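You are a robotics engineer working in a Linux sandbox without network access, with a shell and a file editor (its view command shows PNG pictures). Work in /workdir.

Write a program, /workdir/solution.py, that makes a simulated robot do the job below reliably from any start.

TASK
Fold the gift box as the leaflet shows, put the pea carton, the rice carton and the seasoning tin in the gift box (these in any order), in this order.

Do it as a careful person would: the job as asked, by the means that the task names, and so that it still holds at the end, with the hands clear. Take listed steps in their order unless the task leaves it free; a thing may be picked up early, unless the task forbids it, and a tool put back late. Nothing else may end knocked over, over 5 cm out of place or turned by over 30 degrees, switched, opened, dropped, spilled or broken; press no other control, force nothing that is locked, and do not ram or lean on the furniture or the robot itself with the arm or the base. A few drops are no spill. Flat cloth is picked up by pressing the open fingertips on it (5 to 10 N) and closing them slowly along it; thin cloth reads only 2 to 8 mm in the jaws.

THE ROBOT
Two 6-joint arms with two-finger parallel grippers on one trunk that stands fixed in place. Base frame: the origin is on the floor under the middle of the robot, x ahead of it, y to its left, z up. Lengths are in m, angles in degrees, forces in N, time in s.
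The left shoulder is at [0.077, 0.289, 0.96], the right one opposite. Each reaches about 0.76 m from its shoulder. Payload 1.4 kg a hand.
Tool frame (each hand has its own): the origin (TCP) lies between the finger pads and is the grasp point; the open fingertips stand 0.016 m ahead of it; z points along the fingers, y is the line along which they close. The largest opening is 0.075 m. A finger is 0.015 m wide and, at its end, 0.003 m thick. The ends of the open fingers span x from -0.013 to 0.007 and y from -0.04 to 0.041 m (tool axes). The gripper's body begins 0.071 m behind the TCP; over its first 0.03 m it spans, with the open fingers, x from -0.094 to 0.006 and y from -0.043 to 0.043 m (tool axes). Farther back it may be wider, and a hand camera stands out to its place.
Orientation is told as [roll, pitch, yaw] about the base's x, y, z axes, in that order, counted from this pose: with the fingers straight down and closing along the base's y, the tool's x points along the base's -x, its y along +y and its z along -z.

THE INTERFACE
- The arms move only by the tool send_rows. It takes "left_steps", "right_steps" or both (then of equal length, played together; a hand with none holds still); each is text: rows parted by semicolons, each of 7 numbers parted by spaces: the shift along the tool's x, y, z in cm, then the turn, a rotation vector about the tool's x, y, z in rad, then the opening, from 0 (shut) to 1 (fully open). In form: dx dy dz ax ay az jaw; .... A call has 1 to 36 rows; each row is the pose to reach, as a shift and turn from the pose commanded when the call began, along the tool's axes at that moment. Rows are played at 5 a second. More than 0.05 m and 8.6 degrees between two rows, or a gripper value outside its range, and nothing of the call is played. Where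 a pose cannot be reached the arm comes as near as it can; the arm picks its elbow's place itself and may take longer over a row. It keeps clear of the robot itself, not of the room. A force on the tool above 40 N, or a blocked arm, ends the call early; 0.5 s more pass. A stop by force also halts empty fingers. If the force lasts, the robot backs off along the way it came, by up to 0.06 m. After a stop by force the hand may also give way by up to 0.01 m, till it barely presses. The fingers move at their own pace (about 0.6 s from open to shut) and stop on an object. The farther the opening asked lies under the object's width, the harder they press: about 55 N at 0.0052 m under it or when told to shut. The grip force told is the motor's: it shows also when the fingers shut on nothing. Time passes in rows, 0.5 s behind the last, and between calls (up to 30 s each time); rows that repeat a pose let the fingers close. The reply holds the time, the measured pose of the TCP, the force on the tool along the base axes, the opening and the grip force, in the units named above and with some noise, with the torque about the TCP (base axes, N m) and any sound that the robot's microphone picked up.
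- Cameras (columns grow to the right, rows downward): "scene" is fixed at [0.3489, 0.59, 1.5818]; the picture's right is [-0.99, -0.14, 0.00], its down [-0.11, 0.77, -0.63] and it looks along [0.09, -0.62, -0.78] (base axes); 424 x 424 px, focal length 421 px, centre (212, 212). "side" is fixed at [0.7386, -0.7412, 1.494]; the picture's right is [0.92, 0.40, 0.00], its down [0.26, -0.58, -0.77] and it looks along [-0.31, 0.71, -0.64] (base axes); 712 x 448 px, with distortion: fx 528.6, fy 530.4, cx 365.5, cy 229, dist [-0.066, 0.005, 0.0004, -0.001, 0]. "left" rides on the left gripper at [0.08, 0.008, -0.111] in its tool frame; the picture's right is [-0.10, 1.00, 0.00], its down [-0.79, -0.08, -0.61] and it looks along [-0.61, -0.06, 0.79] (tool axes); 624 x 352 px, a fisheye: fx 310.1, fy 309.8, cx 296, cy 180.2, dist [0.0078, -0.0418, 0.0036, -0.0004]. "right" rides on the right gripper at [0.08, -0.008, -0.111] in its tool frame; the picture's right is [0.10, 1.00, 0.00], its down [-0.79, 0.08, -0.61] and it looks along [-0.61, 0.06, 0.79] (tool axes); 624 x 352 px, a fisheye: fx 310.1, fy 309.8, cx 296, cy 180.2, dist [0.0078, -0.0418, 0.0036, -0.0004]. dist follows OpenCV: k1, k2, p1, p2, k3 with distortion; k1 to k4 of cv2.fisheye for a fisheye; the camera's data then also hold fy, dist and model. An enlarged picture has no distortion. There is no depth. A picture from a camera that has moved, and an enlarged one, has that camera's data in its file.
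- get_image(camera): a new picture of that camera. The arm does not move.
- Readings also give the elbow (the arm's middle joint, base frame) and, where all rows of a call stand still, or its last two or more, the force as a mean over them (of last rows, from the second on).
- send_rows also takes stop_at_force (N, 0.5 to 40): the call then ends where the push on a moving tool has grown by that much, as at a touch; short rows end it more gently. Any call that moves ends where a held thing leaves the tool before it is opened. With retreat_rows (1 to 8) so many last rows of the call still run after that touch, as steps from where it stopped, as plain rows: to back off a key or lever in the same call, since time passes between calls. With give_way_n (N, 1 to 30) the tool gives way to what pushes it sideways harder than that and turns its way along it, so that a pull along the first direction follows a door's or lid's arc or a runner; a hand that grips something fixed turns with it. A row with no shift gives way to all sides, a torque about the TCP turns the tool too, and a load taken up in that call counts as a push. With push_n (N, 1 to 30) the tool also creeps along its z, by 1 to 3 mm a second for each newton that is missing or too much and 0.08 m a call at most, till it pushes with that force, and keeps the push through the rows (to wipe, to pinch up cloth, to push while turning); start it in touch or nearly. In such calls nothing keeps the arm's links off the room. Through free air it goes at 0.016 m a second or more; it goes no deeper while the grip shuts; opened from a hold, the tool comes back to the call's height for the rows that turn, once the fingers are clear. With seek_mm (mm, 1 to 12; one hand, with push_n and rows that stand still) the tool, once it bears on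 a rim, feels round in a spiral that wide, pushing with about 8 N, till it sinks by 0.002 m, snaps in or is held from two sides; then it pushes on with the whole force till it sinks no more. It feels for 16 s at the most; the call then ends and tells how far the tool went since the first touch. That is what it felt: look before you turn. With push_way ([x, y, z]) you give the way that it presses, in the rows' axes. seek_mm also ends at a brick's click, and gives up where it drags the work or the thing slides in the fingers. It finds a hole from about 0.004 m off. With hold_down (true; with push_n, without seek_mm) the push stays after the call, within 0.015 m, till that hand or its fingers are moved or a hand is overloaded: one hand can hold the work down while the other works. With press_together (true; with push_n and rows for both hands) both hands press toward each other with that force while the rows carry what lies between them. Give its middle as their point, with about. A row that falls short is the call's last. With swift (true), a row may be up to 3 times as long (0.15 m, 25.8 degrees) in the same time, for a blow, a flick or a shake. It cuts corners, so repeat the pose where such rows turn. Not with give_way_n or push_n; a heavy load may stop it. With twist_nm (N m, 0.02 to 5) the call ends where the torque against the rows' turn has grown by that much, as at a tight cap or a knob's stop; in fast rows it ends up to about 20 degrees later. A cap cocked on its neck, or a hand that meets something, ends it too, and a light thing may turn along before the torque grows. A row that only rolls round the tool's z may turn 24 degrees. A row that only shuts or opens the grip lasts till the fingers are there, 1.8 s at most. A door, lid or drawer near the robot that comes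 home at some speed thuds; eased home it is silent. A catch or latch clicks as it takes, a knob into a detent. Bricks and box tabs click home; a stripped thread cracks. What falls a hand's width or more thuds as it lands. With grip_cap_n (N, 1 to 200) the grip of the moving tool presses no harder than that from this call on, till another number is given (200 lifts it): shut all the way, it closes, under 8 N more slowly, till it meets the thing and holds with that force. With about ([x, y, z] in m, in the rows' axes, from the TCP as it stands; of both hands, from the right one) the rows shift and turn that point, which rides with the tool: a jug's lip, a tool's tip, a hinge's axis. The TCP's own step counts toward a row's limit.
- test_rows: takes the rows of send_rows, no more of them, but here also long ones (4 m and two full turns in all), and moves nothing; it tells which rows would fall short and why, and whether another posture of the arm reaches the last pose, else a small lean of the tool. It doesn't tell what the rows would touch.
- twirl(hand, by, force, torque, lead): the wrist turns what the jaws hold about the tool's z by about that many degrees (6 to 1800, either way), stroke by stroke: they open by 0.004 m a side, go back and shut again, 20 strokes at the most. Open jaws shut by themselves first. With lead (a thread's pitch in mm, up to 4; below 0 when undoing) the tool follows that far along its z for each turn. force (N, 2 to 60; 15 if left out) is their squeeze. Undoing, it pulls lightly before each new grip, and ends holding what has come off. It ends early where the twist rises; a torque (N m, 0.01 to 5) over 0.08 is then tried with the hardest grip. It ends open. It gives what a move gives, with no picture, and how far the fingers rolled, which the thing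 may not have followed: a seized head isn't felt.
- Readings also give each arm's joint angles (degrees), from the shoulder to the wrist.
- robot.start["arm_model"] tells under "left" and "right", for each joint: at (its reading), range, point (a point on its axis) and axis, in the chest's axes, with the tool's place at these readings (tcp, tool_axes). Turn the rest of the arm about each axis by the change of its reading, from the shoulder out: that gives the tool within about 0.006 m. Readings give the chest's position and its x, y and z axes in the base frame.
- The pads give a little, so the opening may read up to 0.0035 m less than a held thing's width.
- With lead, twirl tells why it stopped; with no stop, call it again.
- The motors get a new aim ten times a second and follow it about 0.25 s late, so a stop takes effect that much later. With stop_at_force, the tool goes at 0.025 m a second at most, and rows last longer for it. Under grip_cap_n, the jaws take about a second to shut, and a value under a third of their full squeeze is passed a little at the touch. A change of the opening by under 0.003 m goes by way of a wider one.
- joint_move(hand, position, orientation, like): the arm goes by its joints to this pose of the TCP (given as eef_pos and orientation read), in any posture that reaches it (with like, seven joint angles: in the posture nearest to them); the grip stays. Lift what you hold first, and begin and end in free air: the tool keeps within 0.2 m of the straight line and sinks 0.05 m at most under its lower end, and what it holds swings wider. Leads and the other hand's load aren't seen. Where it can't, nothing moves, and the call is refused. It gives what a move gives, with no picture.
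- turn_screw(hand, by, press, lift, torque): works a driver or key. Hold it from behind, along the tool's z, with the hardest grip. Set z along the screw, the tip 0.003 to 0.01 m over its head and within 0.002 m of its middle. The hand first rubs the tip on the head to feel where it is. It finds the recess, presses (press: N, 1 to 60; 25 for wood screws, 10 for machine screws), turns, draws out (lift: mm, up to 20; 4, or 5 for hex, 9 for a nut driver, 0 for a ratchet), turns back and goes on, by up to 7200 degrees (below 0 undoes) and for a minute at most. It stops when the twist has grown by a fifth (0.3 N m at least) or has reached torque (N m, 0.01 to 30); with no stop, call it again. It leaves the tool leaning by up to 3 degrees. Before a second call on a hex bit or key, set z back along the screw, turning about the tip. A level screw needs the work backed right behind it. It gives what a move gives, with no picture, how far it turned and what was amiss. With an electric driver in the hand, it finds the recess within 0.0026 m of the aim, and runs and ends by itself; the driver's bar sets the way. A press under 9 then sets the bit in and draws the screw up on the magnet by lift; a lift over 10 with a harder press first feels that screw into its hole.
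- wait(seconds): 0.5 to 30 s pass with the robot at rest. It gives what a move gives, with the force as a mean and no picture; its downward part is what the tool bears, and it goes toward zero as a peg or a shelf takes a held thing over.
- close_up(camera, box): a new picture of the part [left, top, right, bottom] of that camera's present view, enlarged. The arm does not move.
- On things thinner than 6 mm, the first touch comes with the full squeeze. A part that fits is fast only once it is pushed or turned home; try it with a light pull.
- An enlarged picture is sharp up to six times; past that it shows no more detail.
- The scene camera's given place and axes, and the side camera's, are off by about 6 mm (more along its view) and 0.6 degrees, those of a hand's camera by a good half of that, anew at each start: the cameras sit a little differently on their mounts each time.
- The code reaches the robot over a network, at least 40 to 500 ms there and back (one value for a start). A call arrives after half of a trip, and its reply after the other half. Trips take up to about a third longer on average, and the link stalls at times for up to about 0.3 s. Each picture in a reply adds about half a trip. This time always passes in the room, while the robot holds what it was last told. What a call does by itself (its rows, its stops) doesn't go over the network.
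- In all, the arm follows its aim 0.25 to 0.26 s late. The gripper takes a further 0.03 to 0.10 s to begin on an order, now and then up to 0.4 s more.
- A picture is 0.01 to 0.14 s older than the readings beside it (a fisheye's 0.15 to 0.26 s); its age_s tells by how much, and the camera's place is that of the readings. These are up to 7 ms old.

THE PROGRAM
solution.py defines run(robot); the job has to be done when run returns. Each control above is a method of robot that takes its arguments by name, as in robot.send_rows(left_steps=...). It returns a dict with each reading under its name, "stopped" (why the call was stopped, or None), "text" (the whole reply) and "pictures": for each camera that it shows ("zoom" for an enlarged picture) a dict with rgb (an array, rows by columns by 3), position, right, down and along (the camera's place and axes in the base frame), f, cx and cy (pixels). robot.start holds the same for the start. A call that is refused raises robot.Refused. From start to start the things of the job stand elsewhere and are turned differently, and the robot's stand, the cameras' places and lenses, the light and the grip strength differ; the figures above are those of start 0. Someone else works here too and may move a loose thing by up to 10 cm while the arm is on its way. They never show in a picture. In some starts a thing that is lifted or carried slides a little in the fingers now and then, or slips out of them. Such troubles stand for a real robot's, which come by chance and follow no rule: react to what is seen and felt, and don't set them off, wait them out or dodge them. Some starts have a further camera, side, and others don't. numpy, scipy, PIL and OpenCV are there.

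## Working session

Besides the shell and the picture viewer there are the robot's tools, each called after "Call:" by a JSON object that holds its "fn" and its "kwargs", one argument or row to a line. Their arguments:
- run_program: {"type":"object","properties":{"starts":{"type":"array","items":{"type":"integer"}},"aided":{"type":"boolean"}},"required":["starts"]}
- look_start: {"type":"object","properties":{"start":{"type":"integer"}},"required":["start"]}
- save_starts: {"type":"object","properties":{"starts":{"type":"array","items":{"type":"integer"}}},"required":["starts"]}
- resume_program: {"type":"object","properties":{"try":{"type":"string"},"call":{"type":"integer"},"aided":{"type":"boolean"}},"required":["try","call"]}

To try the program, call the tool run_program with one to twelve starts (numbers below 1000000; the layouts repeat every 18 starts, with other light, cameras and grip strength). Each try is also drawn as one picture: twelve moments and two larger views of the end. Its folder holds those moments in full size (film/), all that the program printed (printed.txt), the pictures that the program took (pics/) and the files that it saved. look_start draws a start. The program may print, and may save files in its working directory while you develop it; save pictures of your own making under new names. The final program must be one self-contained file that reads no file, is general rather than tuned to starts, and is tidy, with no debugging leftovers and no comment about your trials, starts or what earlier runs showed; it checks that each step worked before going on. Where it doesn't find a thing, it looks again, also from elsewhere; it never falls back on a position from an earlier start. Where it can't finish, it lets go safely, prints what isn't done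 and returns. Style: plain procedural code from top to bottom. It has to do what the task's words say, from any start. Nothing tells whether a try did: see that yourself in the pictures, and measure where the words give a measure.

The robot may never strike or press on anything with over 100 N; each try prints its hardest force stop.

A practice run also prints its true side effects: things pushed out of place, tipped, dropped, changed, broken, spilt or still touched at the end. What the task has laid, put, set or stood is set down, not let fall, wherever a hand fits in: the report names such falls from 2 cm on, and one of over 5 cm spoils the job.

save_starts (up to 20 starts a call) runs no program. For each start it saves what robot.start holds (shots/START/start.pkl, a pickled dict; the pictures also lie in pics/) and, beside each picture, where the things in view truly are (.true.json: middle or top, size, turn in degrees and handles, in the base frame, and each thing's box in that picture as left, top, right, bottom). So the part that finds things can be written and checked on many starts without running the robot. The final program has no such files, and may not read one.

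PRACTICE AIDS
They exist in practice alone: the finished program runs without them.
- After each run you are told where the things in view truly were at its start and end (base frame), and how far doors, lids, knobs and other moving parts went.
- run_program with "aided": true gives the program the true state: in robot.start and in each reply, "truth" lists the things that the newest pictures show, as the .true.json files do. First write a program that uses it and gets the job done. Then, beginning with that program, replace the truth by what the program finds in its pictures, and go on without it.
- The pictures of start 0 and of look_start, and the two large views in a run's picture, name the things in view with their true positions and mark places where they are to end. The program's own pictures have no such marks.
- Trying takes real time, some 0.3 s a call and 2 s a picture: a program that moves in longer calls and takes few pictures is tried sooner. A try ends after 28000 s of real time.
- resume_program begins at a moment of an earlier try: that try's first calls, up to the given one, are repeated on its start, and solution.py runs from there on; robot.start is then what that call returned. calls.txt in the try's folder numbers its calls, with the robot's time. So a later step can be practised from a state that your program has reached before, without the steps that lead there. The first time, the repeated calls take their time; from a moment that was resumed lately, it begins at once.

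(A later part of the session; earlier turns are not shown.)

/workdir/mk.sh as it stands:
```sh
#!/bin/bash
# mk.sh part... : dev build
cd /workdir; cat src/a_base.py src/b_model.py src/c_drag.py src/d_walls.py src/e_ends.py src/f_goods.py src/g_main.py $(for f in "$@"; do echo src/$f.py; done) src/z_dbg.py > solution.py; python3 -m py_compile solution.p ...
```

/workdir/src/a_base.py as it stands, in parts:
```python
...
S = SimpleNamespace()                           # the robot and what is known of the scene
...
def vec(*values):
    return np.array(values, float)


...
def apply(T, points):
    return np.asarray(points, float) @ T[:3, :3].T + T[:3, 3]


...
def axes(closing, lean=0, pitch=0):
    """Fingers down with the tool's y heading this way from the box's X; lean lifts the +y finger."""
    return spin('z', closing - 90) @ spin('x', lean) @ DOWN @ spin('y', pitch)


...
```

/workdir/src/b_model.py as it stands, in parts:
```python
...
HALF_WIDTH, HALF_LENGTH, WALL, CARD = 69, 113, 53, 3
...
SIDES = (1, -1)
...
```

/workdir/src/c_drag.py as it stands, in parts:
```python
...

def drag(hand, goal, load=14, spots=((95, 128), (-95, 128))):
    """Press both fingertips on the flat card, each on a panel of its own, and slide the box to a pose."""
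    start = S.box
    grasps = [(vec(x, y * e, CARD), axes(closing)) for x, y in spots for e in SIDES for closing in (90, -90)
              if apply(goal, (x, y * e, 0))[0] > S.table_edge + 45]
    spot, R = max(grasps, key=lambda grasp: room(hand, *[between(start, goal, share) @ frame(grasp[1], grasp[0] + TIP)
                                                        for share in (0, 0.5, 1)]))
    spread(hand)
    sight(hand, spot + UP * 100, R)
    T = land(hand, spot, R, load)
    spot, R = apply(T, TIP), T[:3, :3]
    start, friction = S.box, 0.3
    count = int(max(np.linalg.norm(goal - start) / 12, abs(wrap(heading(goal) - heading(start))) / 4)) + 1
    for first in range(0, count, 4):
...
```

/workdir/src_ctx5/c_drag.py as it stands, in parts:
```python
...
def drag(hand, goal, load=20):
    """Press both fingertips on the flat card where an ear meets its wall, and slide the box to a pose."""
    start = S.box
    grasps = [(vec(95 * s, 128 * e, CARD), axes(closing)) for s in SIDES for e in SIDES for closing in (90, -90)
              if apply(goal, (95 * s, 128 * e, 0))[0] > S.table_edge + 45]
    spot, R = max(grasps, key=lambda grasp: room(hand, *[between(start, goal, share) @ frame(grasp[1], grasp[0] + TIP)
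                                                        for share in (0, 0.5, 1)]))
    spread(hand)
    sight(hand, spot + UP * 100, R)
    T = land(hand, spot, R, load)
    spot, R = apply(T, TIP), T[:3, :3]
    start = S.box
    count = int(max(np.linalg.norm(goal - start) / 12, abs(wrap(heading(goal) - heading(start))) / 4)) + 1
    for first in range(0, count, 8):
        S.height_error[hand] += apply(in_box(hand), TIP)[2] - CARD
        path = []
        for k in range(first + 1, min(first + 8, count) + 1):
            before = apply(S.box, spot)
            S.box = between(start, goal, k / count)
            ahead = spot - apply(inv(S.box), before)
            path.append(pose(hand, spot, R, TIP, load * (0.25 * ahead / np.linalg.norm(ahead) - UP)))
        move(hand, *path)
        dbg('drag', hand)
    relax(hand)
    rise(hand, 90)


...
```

```bash
cd /workdir; cat src/f_goods.py src/g_main.py src/z_dbg.py src/x4.py
```

```text
# ---------------------------------------------------------------- the goods and how they look

PEAS, RICE, TIN = GOODS = ('pea carton', 'rice carton', 'seasoning tin')
TALL = 44
WIDTH = {PEAS: 44, RICE: 44, TIN: 50}
TINTS = {PEAS: (-0.45, -0.1), RICE: (0, -0.48), TIN: (-0.15, 0.27), 'card': (0.56, 0.23), 'wood': (0, 0)}


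def corners(name):
    """The corners of a thing, from its middle; a carton's length lies along X."""
    ring = [(25 * cos(a), 25 * sin(a)) for a in range(0, 360, 15)] if name == TIN else rectangle(-47.5, 47.5, -22, 22)
    return np.array([(x, y, side * TALL / 2) for x, y in ring for side in SIDES])


def shadow(picture, points):
    """The pixels that a convex body with these corners covers."""
    uv = np.clip(pixels(picture, apply(inv(picture['pose']), points)), -2000, 2000)
    hull = cv2.convexHull(np.round(16 * uv).astype(np.int32))
    return cv2.fillConvexPoly(np.zeros(picture['rgb'].shape[:2], np.uint8), hull, 1, shift=4).view(bool)


def grow(mask, reach):
    return cv2.dilate(mask.astype(np.uint8), np.ones((2 * reach + 1,) * 2, np.uint8)).view(bool)


def sort_pixels(hand):
    """A new picture, placed where the hand truly is, with a mask for each colour and one for what is hidden."""
    picture = photograph(hand)
    picture['pose'] = actual(hand) @ inv(measured(hand)) @ picture['pose']
    own = [[(6, 36 * s, 19), (6, 43 * s, 19), (6, 66 * s, -56), (6, 50 * s, -85), (-70, 35 * s, -62)] for s in SIDES]
    own.append([(8, y, z) for y in (-52, 0, 52) for z in (-62, -95)])
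    hidden = grow(np.any([shadow(picture, apply(actual(hand), part)) for part in own], 0)
                  | (picture['smooth'].max(-1) < 16), 5)
    tints = tint(picture['smooth']) - WOOD
    nearest = np.argmin([np.linalg.norm(tints - colour, axis=-1) for colour in TINTS.values()], 0)
    return dict(picture, hidden=hidden, **{name: (nearest == k) & ~hidden for k, name in enumerate(TINTS)})


def blobs(mask):
    """The larger patches of a mask, each filled out to its convex hull; the largest first."""
    clean = solid(mask)
    count, labels, stats, _ = cv2.connectedComponentsWithStats(grow(clean, 2).astype(np.uint8))
    return [cv2.fillConvexPoly(np.zeros_like(clean), cv2.convexHull(cv2.findNonZero(clean * (labels == k))), 1).view(bool)
            for k in 1 + np.argsort(-stats[1:, cv2.CC_STAT_AREA])[:6] if stats[k, cv2.CC_STAT_AREA] > 250]


def fit_good(picture, name, blob, unknown):
    """The pose in which a thing's outline best matches a patch of its colour, and how well (1 at best)."""
    level = S.table + 7 + TALL / 2
    x, y = np.meshgrid(np.arange(S.table_edge + 15, 800, 6), np.arange(-550, 450, 6))
    uv = pixels(picture, apply(inv(picture['pose']), np.dstack([x, y, 0 * x + level])))
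    miss = np.linalg.norm(uv - np.mean(np.nonzero(blob), 1)[::-1], axis=-1)
    if miss.min() > 8:
        return None, 0
    gain, points = np.where(blob, 1, np.where(unknown, 0, -1)).astype(np.int8), corners(name)
    place = lambda v: frame(spin('z', v[3]), v[:3])
    score = lambda v: gain[shadow(picture, apply(place(v), points))].sum() / blob.sum() - 0.01 * ((v[2] - level) / 8) ** 2
    toward = vec(x.flat[miss.argmin()], y.flat[miss.argmin()], level) - picture['pose'][:3, 3]
    v = max([np.r_[picture['pose'][:3, 3] + toward, yaw] for yaw in range(0, 180, 15)], key=score)
    best, ways = score(v), np.vstack([np.eye(4)[[0, 1, 3]], np.r_[toward / np.linalg.norm(toward), 0]])
    for step in (12, 6, 3, 1.5, 0.7):
        for _ in range(6):
            better = max([v + step * side * way for way in ways for side in SIDES], key=score)
            if score(better) <= best:
                break
            v, best = better, score(better)
    covered = shadow(picture, apply(place(v), points))
    overlap = (covered & blob).sum()
    return place(v), min(overlap / ((covered & ~unknown) | blob).sum(), 1.5 * overlap / covered.sum())


def find_goods(names):
    """Look for these things with the right hand's camera. Tells which of them it made out."""
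    picture = sort_pixels('right')
    patches = {name: blobs(picture[name]) for name in (PEAS, RICE)}
    cartons = np.any([picture['hidden']] + [found[0] for found in patches.values() if found], 0)
    patches[TIN] = blobs(picture[TIN] & ~grow(cartons, 2))
    seen = []
    for name in names:
        unknown = cartons | picture['card']
        place, match = max([fit_good(picture, name, blob, unknown) for blob in patches[name]],
                           key=lambda fit: fit[1], default=(None, 0))
        dbg_good(picture, name, place, match)
        if match > 0.78:
            S.goods[name] = place
            seen.append(name)
    return seen


def survey_goods(names):
    """Look from one place after another till these things are found. Tells which were."""
    spread('right')
    missing = set(names)
    for x, y, height, yaw in ((310, -170, 240, 0), (410, -170, 200, 0), (330, -330, 220, 0), (330, 0, 190, 20),
                              (420, -300, 200, 70), (340, 60, 170, 100)):
        if missing:
            travel('right', frame(spin('z', yaw) @ DOWN, (x, y, S.table + height)))
            calibrate_mount('right')
            missing -= set(find_goods(missing))
    return set(names) - missing


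# ---------------------------------------------------------------- packing

SLOTS = {PEAS: -58, RICE: 58, TIN: 0}           # along the box; the cartons lie across it
PADS = TIP - vec(3, 0, 6)                       # the point of the tool that comes to a thing's middle


def clear_pose(x, y, direction):
    """The pose of the box, from this y on leftward, that keeps it off the goods and their board."""
    reach = np.abs(np.vstack([apply(T, np.c_[outline, 0 * outline[:, 0]]) for T, outline in panels(S.angles)])).max(0)
    for y in range(y, 300, 5):
        T = level_frame(x, y, direction)
        spots = [apply(inv(T), good[:3, 3]) for good in S.goods.values()]
        if all(np.linalg.norm(np.maximum(np.abs(spot) - (HALF_WIDTH, reach[1], 99), 0)) > 100 for spot in spots):
            break
    return T


def slot(name):
    return S.box @ shift(0, SLOTS[name], CARD + TALL / 2)


def around(middle, closing, lean, pitch, at=PADS):
    """The command that has the right hand's jaws round a thing with this middle."""
    return command('right', middle @ frame(axes(closing, lean, pitch), UP * 0.4 * abs(lean)) @ shift(*-at))


def plan_transfer(name):
    """The most upright way to take a thing and set it down level: closing directions for both, lean and pitch."""
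    def easiest(middle, closings, lean, pitch):
        poses = [around(middle, closing, lean, pitch) for closing in closings]
        return max(zip([room('right', T, T @ shift(z=-75), shift(z=90) @ T) for T in poses], closings))

    if name == TIN:
        takes, sets, leans = range(0, 360, 45), (0, 30, 150, 180, 210, 330), [0]
    else:
        takes, sets, leans = (90, 270), (90, 270), (0, 8, -8, 16, -16, 24, -24)
    pitches = {pitch: easiest(slot(name), sets, 0, pitch) for pitch in (0, -10, 10, -20, -30, -40)}
    for lean, pitch in sorted([(lean, pitch) for lean in leans for pitch in pitches if pitches[pitch][0] > 6],
                              key=lambda tilt: 2 * abs(tilt[0]) + abs(tilt[1])):
        space, closing = easiest(S.goods[name], takes, lean, pitch)
        if space > 6:
            return closing, pitches[pitch][1], lean, pitch
    raise Trouble('the %s is out of reach' % name)


def take_good(name):
    """Grip a thing and lift it. Tells how to turn the hand over the box, and where the thing sits in it."""
    hand = 'right'
    spread(hand)
    for _ in range(4):
        expected = S.goods[name]
        closing, set_closing, lean, pitch = plan_transfer(name)
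        dbg('plan %s %s' % (name, (closing, set_closing, lean, pitch)))
        travel(hand, around(expected, closing, lean, pitch) @ shift(z=-85))
        if not find_goods([name]):
            if not survey_goods([name]):
                break
            continue
        change = inv(expected) @ S.goods[name]
        twist = 0 if name == TIN else wrap(heading(change) - 90, 180)
        middle = S.goods[name] = expected @ frame(spin('z', twist), change[:3, 3])
        if np.linalg.norm(change[:2, 3]) > 25 or abs(twist) > 15:
            continue
        T = around(middle, closing, lean, pitch)
        arrive(hand, T @ shift(z=-45))
        move(hand, S.aim[hand] @ shift(z=45), step=12)
        at = apply(inv(actual(hand)), middle[:3, 3]) * (1, 0, 1)
        dbg('astride %s' % at, hand)
        if abs(at[2] - PADS[2]) < 16 and abs(grip(hand, 45) - WIDTH[name]) < 6:
            dbg('gripped', hand)
            move(hand, shift(z=90) @ S.aim[hand])
            return set_closing, pitch, at
        spread(hand)
        move(hand, measured(hand) @ shift(z=-85))
    raise Trouble('the %s could not be gripped' % name)


def check_hold(name):
    if abs(opening('right') - WIDTH[name]) > 8:
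        raise Trouble('the %s slipped out of the fingers' % name)


def pack(name):
    hand = 'right'
    closing, pitch, at = take_good(name)
    over = lambda height: shift(z=height) @ around(slot(name), closing, 0, pitch, at)
    for _ in range(3):
        check_hold(name)
        expected = S.box
        travel(hand, over(100))
        check_hold(name)
        picture = photograph(hand)
        held = actual(hand) @ shift(*at) @ frame(axes(closing, 0, pitch).T)
        picture['smooth'][grow(shadow(picture, apply(measured(hand) @ inv(actual(hand)) @ held, corners(name))), 12)] = np.nan
        if not (look(hand, picture=picture) or find_box(hand)) or apart(expected, S.box) > 30:
            continue
        arrive(hand, over(70))
        lag = S.aim[hand] @ inv(over(70))
        move(hand, lag @ over(20))
        move(hand, lag @ over(-7), step=7, rest=1)
        height = actual(hand)[2, 3] - (slot(name) @ frame(axes(closing, 0, pitch)) @ shift(*-at))[2, 3]
        dbg('down %.1f' % height, hand)
        check_hold(name)
        if height < 25:
            relax(hand)
            spread(hand, opening(hand) + 10)
            rise(hand, 100)
            return
        move(hand, over(100))
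    raise Trouble('the %s does not go into the box' % name)


def inside(name):
    return (np.abs(apply(inv(S.box) @ S.goods[name], corners(name))[:, :2]) < (HALF_WIDTH + 5, EAR_HINGE)).all()


def check_packed(names):
    """Which of these things are seen lying in the box."""
    spread('right')
    seen = set()
    for spot, closing in ((vec(10, 0, 150), 270), (vec(0, -50, 130), 270), (vec(0, 50, 130), 270)):
        if seen != set(names):
            closing = max((90, 270), key=lambda c: room('right', pose('right', spot, axes(c, 0, -20))))
            sight('right', spot, axes(closing, 0, -20))
            seen |= set(find_goods(set(names) - seen))
    return {name for name in seen if inside(name)}


# ---------------------------------------------------------------- the job

def back_off():
    """Let go and lift both hands clear."""
    S.holding = False
    for hand in HANDS:
        relax(hand)
        spread(hand, np.clip(opening(hand) + 12, 30, OPEN))
        if measured(hand)[2, 3] < S.table + 150:
            move(hand, S.aim[hand] @ shift(z=-50), shift(z=50) @ S.aim[hand] @ shift(z=-50))
    for hand in HANDS:
        park(hand)


def attempt(step, *arguments):
    """Do a step; where it fails, back off and begin it again."""
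    for tries_left in (2, 1, 0):
        try:
            return step(*arguments)
        except (Trouble, S.robot.Refused) as trouble:
            dbg('TROUBLE %s: %s' % (step.__name__, trouble), *HANDS)
            back_off()
            if not tries_left:
                raise


def fold_box():
    attempt(survey_table)
    calibrate_mount('right')
    survey_goods(GOODS)
    park('right')
    S.bench = clear_pose(max(345, S.table_edge + 70), 235, 88)
    dbg('bench %s' % S.bench[:2, 3])
    attempt(raise_wall, 1, 156)
    attempt(raise_wall, -1, 140)
    dbg_save()
    for _ in SIDES:
        swap_ends()
        release()
        attempt(fold_ears)
        dbg_save()
    attempt(close_end)
    dbg_save()
    release()
    swap_ends()
    attempt(close_end)
    release()
    dbg_save()


def pack_box():
    survey_goods(GOODS)
    park('right')
    attempt(carry, clear_pose(max(350, S.table_edge + 120), 70, 145))
    park('left')
    dbg_save()
    packed = set()
    for _ in range(3):
        for name in GOODS:
            if name not in packed and (name in S.goods or survey_goods([name])):
                attempt(pack, name)
        packed = check_packed(GOODS)
        if len(packed) == len(GOODS):
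            break
    park('right')
    dbg('packed %s' % packed, 'right')


import re, pickle
np.set_printoptions(precision=1, suppress=True, linewidth=200)
LOG = open('log.txt', 'w'); LOG2 = open('moves.txt', 'w'); LAST = {}; TR = {}; SEEN = set(); CNT = [0]
def dbg_reply(r):
    if r.get('truth'):
        SEEN.clear()
        for t in r['truth']: TR[t['name']] = t; SEEN.add(t['name'])
    if 'left_eef_pos' in r and r is not S.robot.start:
        CNT[0] += 1
        for h in HANDS:
            if not hasattr(S, 'aim'): break
            if h in LAST and np.abs(LAST[h] - np.r_[measured(h)[:3, 3], opening(h)]).max() < 0.6: continue
            LAST[h] = np.r_[measured(h)[:3, 3], opening(h)]
            D = S.aim[h][:3, 3] - measured(h)[:3, 3]
            print('%5.1f %s at %s rpy %s aim-at %s rot %s F %s M %s o%.1f g%.0f q %s' % (r['time_s'], h[0], measured(h)[:3, 3], vec(*r[h + '_orientation']), D, rotvec(S.aim[h][:3, :3] @ measured(h)[:3, :3].T), vec(*r[h + '_contact_force']), r[h + '_wrist_torque'], opening(h), r[h + '_finger_force'], vec(*r[h + '_joint angles'])[JOINTS].round()), file=LOG2, flush=True)
        ex = [l[:130] for l in r['text'].split('\n') if not re.match(r'(left|right|chest|time|stops)[_ ]', l) and 'as much as was asked' not in l and l.strip()]
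        for l in r['text'].split('\n'):
            if 'as much as was asked' in l: print('      ', l[:200], file=LOG2)
        if ex: print('   !!', ex, file=LOG, flush=True)
def true_angles():
    if 'gift box' not in TR or not hasattr(S, 'box'): return {}
    b = TR['gift box']; flip = 1 if abs(wrap(b['yaw'] - heading(S.box))) < 90 else -1
    out = {}
    for n, t in TR.items():
        if 'now' not in t or not n.startswith('gift box '): continue
        w = n.split()[2:]; e = flip * (1 if 'right' in w else -1); s = flip * (1 if 'front' in w else -1)
        k = ('ear', s, e) if 'ear' in w else ('end', e) if 'outer' in w else ('top', e) if 'top' in w else ('inner', e) if 'inner' in w else ('wall', s)
        out[k] = (t['now'], n in SEEN)
    return out
def nm(k): return k[0][0].replace('e', 'E' if k[0] == 'end' else 'e') + ''.join('+' if v > 0 else '-' for v in k[1:])
def dbg(tag, *hands):
    s = '%4.0f %s' % (S.reply['time_s'], tag)
    for h in hands:
        T = in_box(h); y = T[:3, 1]
        s += ' | %s tip %s lean %.1f F %s o%.1f g%.0f' % (h[0], apply(T, TIP), np.degrees(np.arcsin(y[2])), (S.box[:3, :3].T @ S.reply[h + '_contact_force']).round(), opening(h), S.reply[h + '_finger_force'])
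    if hands and 'gift box' in TR:
        b = TR['gift box']; s += ' | box %s h%.0f t%s ' % ([round(v * 1000) for v in b['centre']], wrap(b['yaw'] - heading(S.box), 180) + heading(S.box), b['tilt'])
        s += ' '.join('%s%s%.0f' % (nm(k), '=' if seen else '?', v) for k, (v, seen) in sorted(true_angles().items()) if abs(v) > 1.5)
    print(s, file=LOG, flush=True)
NF = [0]
def dbg_fit(pic, fit, loose):
    NF[0] += 1; t = true_angles()
    pickle.dump(dict(pic={k: v for k, v in pic.items() if k != 'smooth'}, S={k: v for k, v in vars(S).items() if k != 'robot' and k != 'reply'}, reply={k: v for k, v in S.reply.items() if k != 'pictures'}, loose=loose, truth=t, fit=fit), open('fit%03d.pkl' % NF[0], 'wb'))
    if fit is None: return dbg('fit%d none' % NF[0])
    dbg('fit%d %d/%.3f d%s sd%s ' % (NF[0], fit.matched, fit.misfit, fit.change[:6], fit.doubt[:3]) + ' '.join('%s %.0f~%.0f(%s)' % (nm(k), fit.angles[k], d, '%.0f' % t[k][0] if k in t else '') for k, d in zip(loose, fit.doubt[6:])))
def dbg_snap(name, cam, P=None, r=200):
    if P is None: p = S.robot.get_image(camera=cam); dbg_reply(p); p = p['pictures'][cam]
    else:
        if cam not in S.__dict__.setdefault('dbgcam', {}) or cam in HANDS: S.dbgcam[cam] = {k: v for k, v in prepare(cam, S.robot.get_image(camera=cam)['pictures'][cam]).items() if k != 'smooth'}
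        pic = S.dbgcam[cam]; Q = apply(inv(pic['pose']), P); uv = pixels(pic, Q); w = pic['f'] * r / Q[2]; H, W = pic['rgb'].shape[:2]
        p = S.robot.close_up(camera=cam, box=[int(max(0, uv[0] - w)), int(max(0, uv[1] - w)), int(min(W, uv[0] + w)), int(min(H, uv[1] + w))]); dbg_reply(p); p = p['pictures']['zoom']
    NF[0] += 1; cv2.imwrite('s%03d_%s.png' % (NF[0], name), p['rgb'][:, :, ::-1])
def dbg_true_box(want):
    b = TR['gift box']; S.box = level_frame(b['centre'][0] * 1000, b['centre'][1] * 1000, wrap(b['yaw'] - want, 180) + want)
def dbg_save():
    NF[0] += 1; dbg('SAVE state%03d' % NF[0])
    pickle.dump({k: v for k, v in vars(S).items() if k not in ('robot', 'reply', 'dbgcam')}, open('state%03d.pkl' % NF[0], 'wb'))
def dbg_load(blob):
    import base64; vars(S).update(pickle.loads(base64.b64decode(blob)))
def dbg_good(pic, name, place, match):
    NF[0] += 1; t = TR.get(name)
    s = 'good%d %s match %.2f' % (NF[0], name[:4], match)
    if place is not None:
        s += ' at %s yaw %.0f' % (place[:3, 3], heading(place) - 90)
        if t: s += ' err %s %.0f%s' % (place[:3, 3] - 1000 * vec(*t['centre']), wrap(heading(place) - 90 - t['yaw'], 180), '' if name in SEEN else '?')
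    dbg(s)
    im = pic['rgb'][:, :, ::-1].copy(); im[pic['hidden']] //= 2
    for mask, col in ((pic[name], (255, 0, 0)), (None if place is None else shadow(pic, apply(place, corners(name))), (255, 0, 255))):
        if mask is not None: cv2.drawContours(im, cv2.findContours(mask.astype(np.uint8), cv2.RETR_LIST, cv2.CHAIN_APPROX_NONE)[0], -1, col, 1)
    cv2.putText(im, '%.2f' % match, (5, 340), 0, 0.7, (0, 255, 255), 2); cv2.imwrite('g%03d.png' % NF[0], im)
    pickle.dump(dict(pic={k: v for k, v in pic.items() if k in ('rgb', 'position', 'right', 'down', 'along', 'f', 'fy', 'cx', 'cy', 'dist', 'model')}, S={k: v for k, v in vars(S).items() if k not in ('robot', 'reply', 'dbgcam')}, reply={k: v for k, v in S.reply.items() if k != 'pictures'}, name=name, truth=t), open('good%03d.pkl' % NF[0], 'wb'))


def run(robot):
    begin(robot)
    try:
        fold_box()
        pack_box()
    except (Trouble, robot.Refused) as trouble:
        dbg('GAVE UP %s' % trouble)
```

```bash
cd /workdir; cut -c1-170 runs/047_start7/log.txt | sed -n '1,200p' | grep -v mount | tail -62
```

```text
  32 drag | l tip [-93.4 127.6   3.3] lean -0.3 F [-2.  3.  7.] o74.8 g0
  34 drag | l tip [-94.  127.2   3. ] lean -0.4 F [-0.  4.  8.] o75.0 g0
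  35 drag | l tip [-94.4 127.    3.3] lean -0.4 F [-1.  5. 12.] o75.0 g0
  39 fit9 140/0.000 d[-41.7  12.5   2.8   0.1   0.4 -18. ] sd[2.3 1.5 0.7] 
  40 fit10 117/0.000 d[-0.1  1.1 -2.  -0.1 -0.4 -0.2] sd[3.1 1.6 0.8] 
  40 RESULT load 10 (95, 128) turn 35 left 18 off [ 43.2 -13. ]
  41 fit11 131/0.000 d[ 5.4  5.9 -2.9  0.   0.3  2.9] sd[1.4 1.5 2.5] 
  47 land2 | l tip [  1.  169.4   5.1] lean 0.1 F [ 0. -1. 10.] o74.9 g0
  49 drag | l tip [ -0.  166.4   3.2] lean 0.2 F [ 2. -4. 10.] o74.6 g0
  50 drag | l tip [ -2.8 169.    3. ] lean 0.2 F [ 3. -2. 10.] o74.6 g0
  52 drag | l tip [ -2.5 165.2   3.2] lean -0.5 F [5. 1. 9.] o74.9 g0
  53 drag | l tip [ -2.2 168.1   2.2] lean -0.2 F [ 1.  5. 10.] o75.0 g0
  54 drag | l tip [ -1.5 167.8   3. ] lean -0.3 F [1. 4. 9.] o75.0 g0
  58 fit12 7/0.663 d[  9.3 -16.9   1.3  -0.9  -1.2  -4.3] sd[10.2  9.3  4.9] 
  58 fit13 192/0.000 d[ 0.5  4.5  1.3  0.  -0.4  0. ] sd[0.9 0.9 1.2] 
  60 fit14 154/0.000 d[ 0.6 -4.  -0.4 -0.4  0.7  2.1] sd[1.2 3.1 0.4] 
  60 RESULT load 10 (0, 170) turn -52 left -46 off [-52.  160.6]
  62 fit15 116/0.000 d[ 0.  12.7  0.1  0.5 -0.6 -3.1] sd[1.7 1.7 3.2] 
  67 land2 | l tip [  1.6 168.9   2.3] lean -0.1 F [-1. -1. 10.] o74.9 g0
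  69 drag | l tip [  5.1 164.9   3.3] lean -0.2 F [ 4.  3. 10.] o74.8 g0
  70 drag | l tip [  5.2 163.5   3.2] lean -0.7 F [2. 4. 8.] o75.0 g0
  74 fit16 10/0.415 d[-16.1  -9.2  -1.4  -0.7   1.3  -1. ] sd[9.2 9.3 4.9] 
  74 fit17 127/0.000 d[-2.2  2.1  2.3  0.3 -0.7  2.3] sd[2.4 1.7 0.9] 
  76 fit18 119/0.000 d[ 0.3 -1.5 -1.6 -0.   0.3 -0.8] sd[3.3 1.5 0.8] 
  76 RESULT load 10 (0, 170) turn 24 left 19 off [ 47.1 -22.8]
  77 fit19 118/0.000 d[ 2.9  6.2 -1.1 -0.3  0.4  1.9] sd[1.6 1.6 3.1] 
  84 land2 | l tip [  0.3 168.9   2.1] lean -0.2 F [-1. -1. 16.] o75.0 g0
  85 drag | l tip [ -2.2 165.4   3.1] lean -0.1 F [-0. -7. 14.] o74.5 g0
  86 drag | l tip [ -4.  173.4   3. ] lean 0.5 F [ 6. -3. 13.] o75.0 g0
  88 drag | l tip [ -9.5 166.5   1.9] lean -0.7 F [ 5.  4. 16.] o75.0 g0
  89 drag | l tip [ -6.2 163.8   2.2] lean -1.1 F [ 1.  7. 16.] o75.0 g0
  94 fit20 8/0.311 d[  6.5 -11.    1.3  -0.8  -0.5   0.1] sd[4.6 6.7 4.7] 
  94 fit21 162/0.000 d[-0.5  4.4  3.1 -0.  -0.2 -2.3] sd[1.3 1.2 1.3] 
  96 fit22 155/0.000 d[ 0.8 -6.1  0.5 -0.2  0.3  1.7] sd[1.4 2.9 0.4] 
  96 RESULT load 16 (0, 170) turn -52 left -35 off [-27.2 114.7]
  98 fit23 123/0.000 d[ 0.3 15.8 -1.6  0.2  0.  -2.8] sd[1.5 1.7 3.1] 
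 104 land2 | l tip [  1.5 168.1   2.3] lean 0.1 F [ 1.  1. 16.] o74.8 g0
 106 drag | l tip [  3.6 167.3   3.2] lean -0.1 F [-3.  3. 15.] o75.0 g0
 107 drag | l tip [  2.  167.5   3.1] lean -0.2 F [-3.  2. 15.] o75.0 g0
 109 drag | l tip [ -2.6 172.    3.5] lean -0.2 F [ 0.  7. 16.] o74.5 g0
 113 fit24 16/0.593 d[-20.3 -13.2   3.5  -1.5   2.   -1.2] sd[7.2 6.3 1.9] 
 113 fit25 118/0.000 d[ 0.9  7.9  2.7 -0.2 -0.1  0.9] sd[3.1 3.1 1.2] 
 115 fit26 111/0.000 d[-3.1 -4.3 -2.   0.8 -0.3 -0.4] sd[3.6 1.8 1.1] 
 115 RESULT load 16 (0, 170) turn 35 left 24 off [ 65.3 -43.8]
 117 fit27 207/0.000 d[ 5.1  5.8 -1.9 -0.5  0.2  2.7] sd[0.5 0.7 1.1] 
 122 land2 | l tip [-93.7 127.3   4.3] lean -0.2 F [-0.  0. 16.] o75.0 g0
 124 drag | l tip [-94.3 124.4   3.1] lean -0.2 F [ 1. -7. 14.] o74.5 g0
 125 drag | l tip [-93.2 130.2   2.6] lean 0.5 F [ 3. -6. 14.] o75.0 g0
 127 drag | l tip [-93.2 130.6   3.3] lean 0.7 F [ 4. -2. 13.] o75.0 g0
 128 drag | l tip [-88.  126.2   2.1] lean -0.1 F [ 6. -0. 16.] o75.0 g0
 132 fit28 115/0.000 d[ -2.5 -20.8  -1.2  -1.    1.    7.1] sd[3.2 3.9 1.2] 
 132 RESULT load 16 (95, 128) turn -47 left -7 off [ 3.5 26.5]
 133 fit29 176/0.000 d[ 5.3  6.   1.   0.7 -1.4 -2.2] sd[0.8 0.4 1.3] 
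 139 land2 | l tip [-94.  126.5   3.5] lean -0.2 F [-0.  2. 16.] o74.9 g0
 141 drag | l tip [-97.4 125.8   2.8] lean -0.8 F [-4.  2. 16.] o75.0 g0
 142 drag | l tip [-102.3  128.     3.6] lean -0.5 F [-3.  6. 15.] o74.5 g0
 144 drag | l tip [-95.3 125.3   3.1] lean -0.8 F [-2.  7. 15.] o75.0 g0
 145 drag | l tip [-94.4 125.4   3.5] lean -0.6 F [-1.  6. 15.] o75.0 g0
 146 drag | l tip [-95.8 130.1   3.1] lean -0.5 F [ 0.  7. 15.] o74.9 g0
 150 fit30 142/0.000 d[-37.2   3.5   3.6   0.1   0.6 -18.8] sd[2.2 1.5 0.7] 
 152 fit31 121/0.000 d[-3.2  0.8 -1.9 -0.1 -0.4 -0. ] sd[2.9 1.5 0.7] 
 152 RESULT load 16 (95, 128) turn 63 left 19 off [40.8 -8.4]
```

```bash
cd /workdir; python3 - <<'E'
import re
p='src/c_drag.py'; s=open(p).read()
s=s.replace("def drag(hand, goal, load=14, spots=((95, 128), (-95, 128))):","def drag(hand, goal, load=16):")
s=s.replace("""    grasps = [(vec(x, y * e, CARD), axes(closing)) for x, y in spots for e in SIDES for closing in (90, -90)
              if apply(goal, (x, y * e, 0))[0] > S.table_edge + 45]
""","""    grasps = [(vec(95 * s, 128 * e, CARD), axes(closing)) for s in SIDES for e in SIDES for closing in (90, -90)
              if apply(goal, (95 * s, 128 * e, 0))[0] > S.table_edge + 45]
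""")
open(p,'w').write(s)
E
./mk.sh x4; cat lg.sh
```

```text
#!/bin/bash
# lg.sh dir [from] [to] : compact log
awk -v a=${2:-0} -v b=${3:-99999} '($1+0>=a && $1+0<=b && $1!="!!") {p=1} ($1!="!!" && ($1+0<a || $1+0>b)) {p=0} p' $1/log.txt | sed -E 's/ sd\[[^]]*\]//; s/  +/ /g; s/\[ /[/g; s/ \]/]/g; s/([0-9])\.([] ])/\1\2/g; s/ lean -?[01]\.[0-9]//g' | cut -c1-${W:-230}
```

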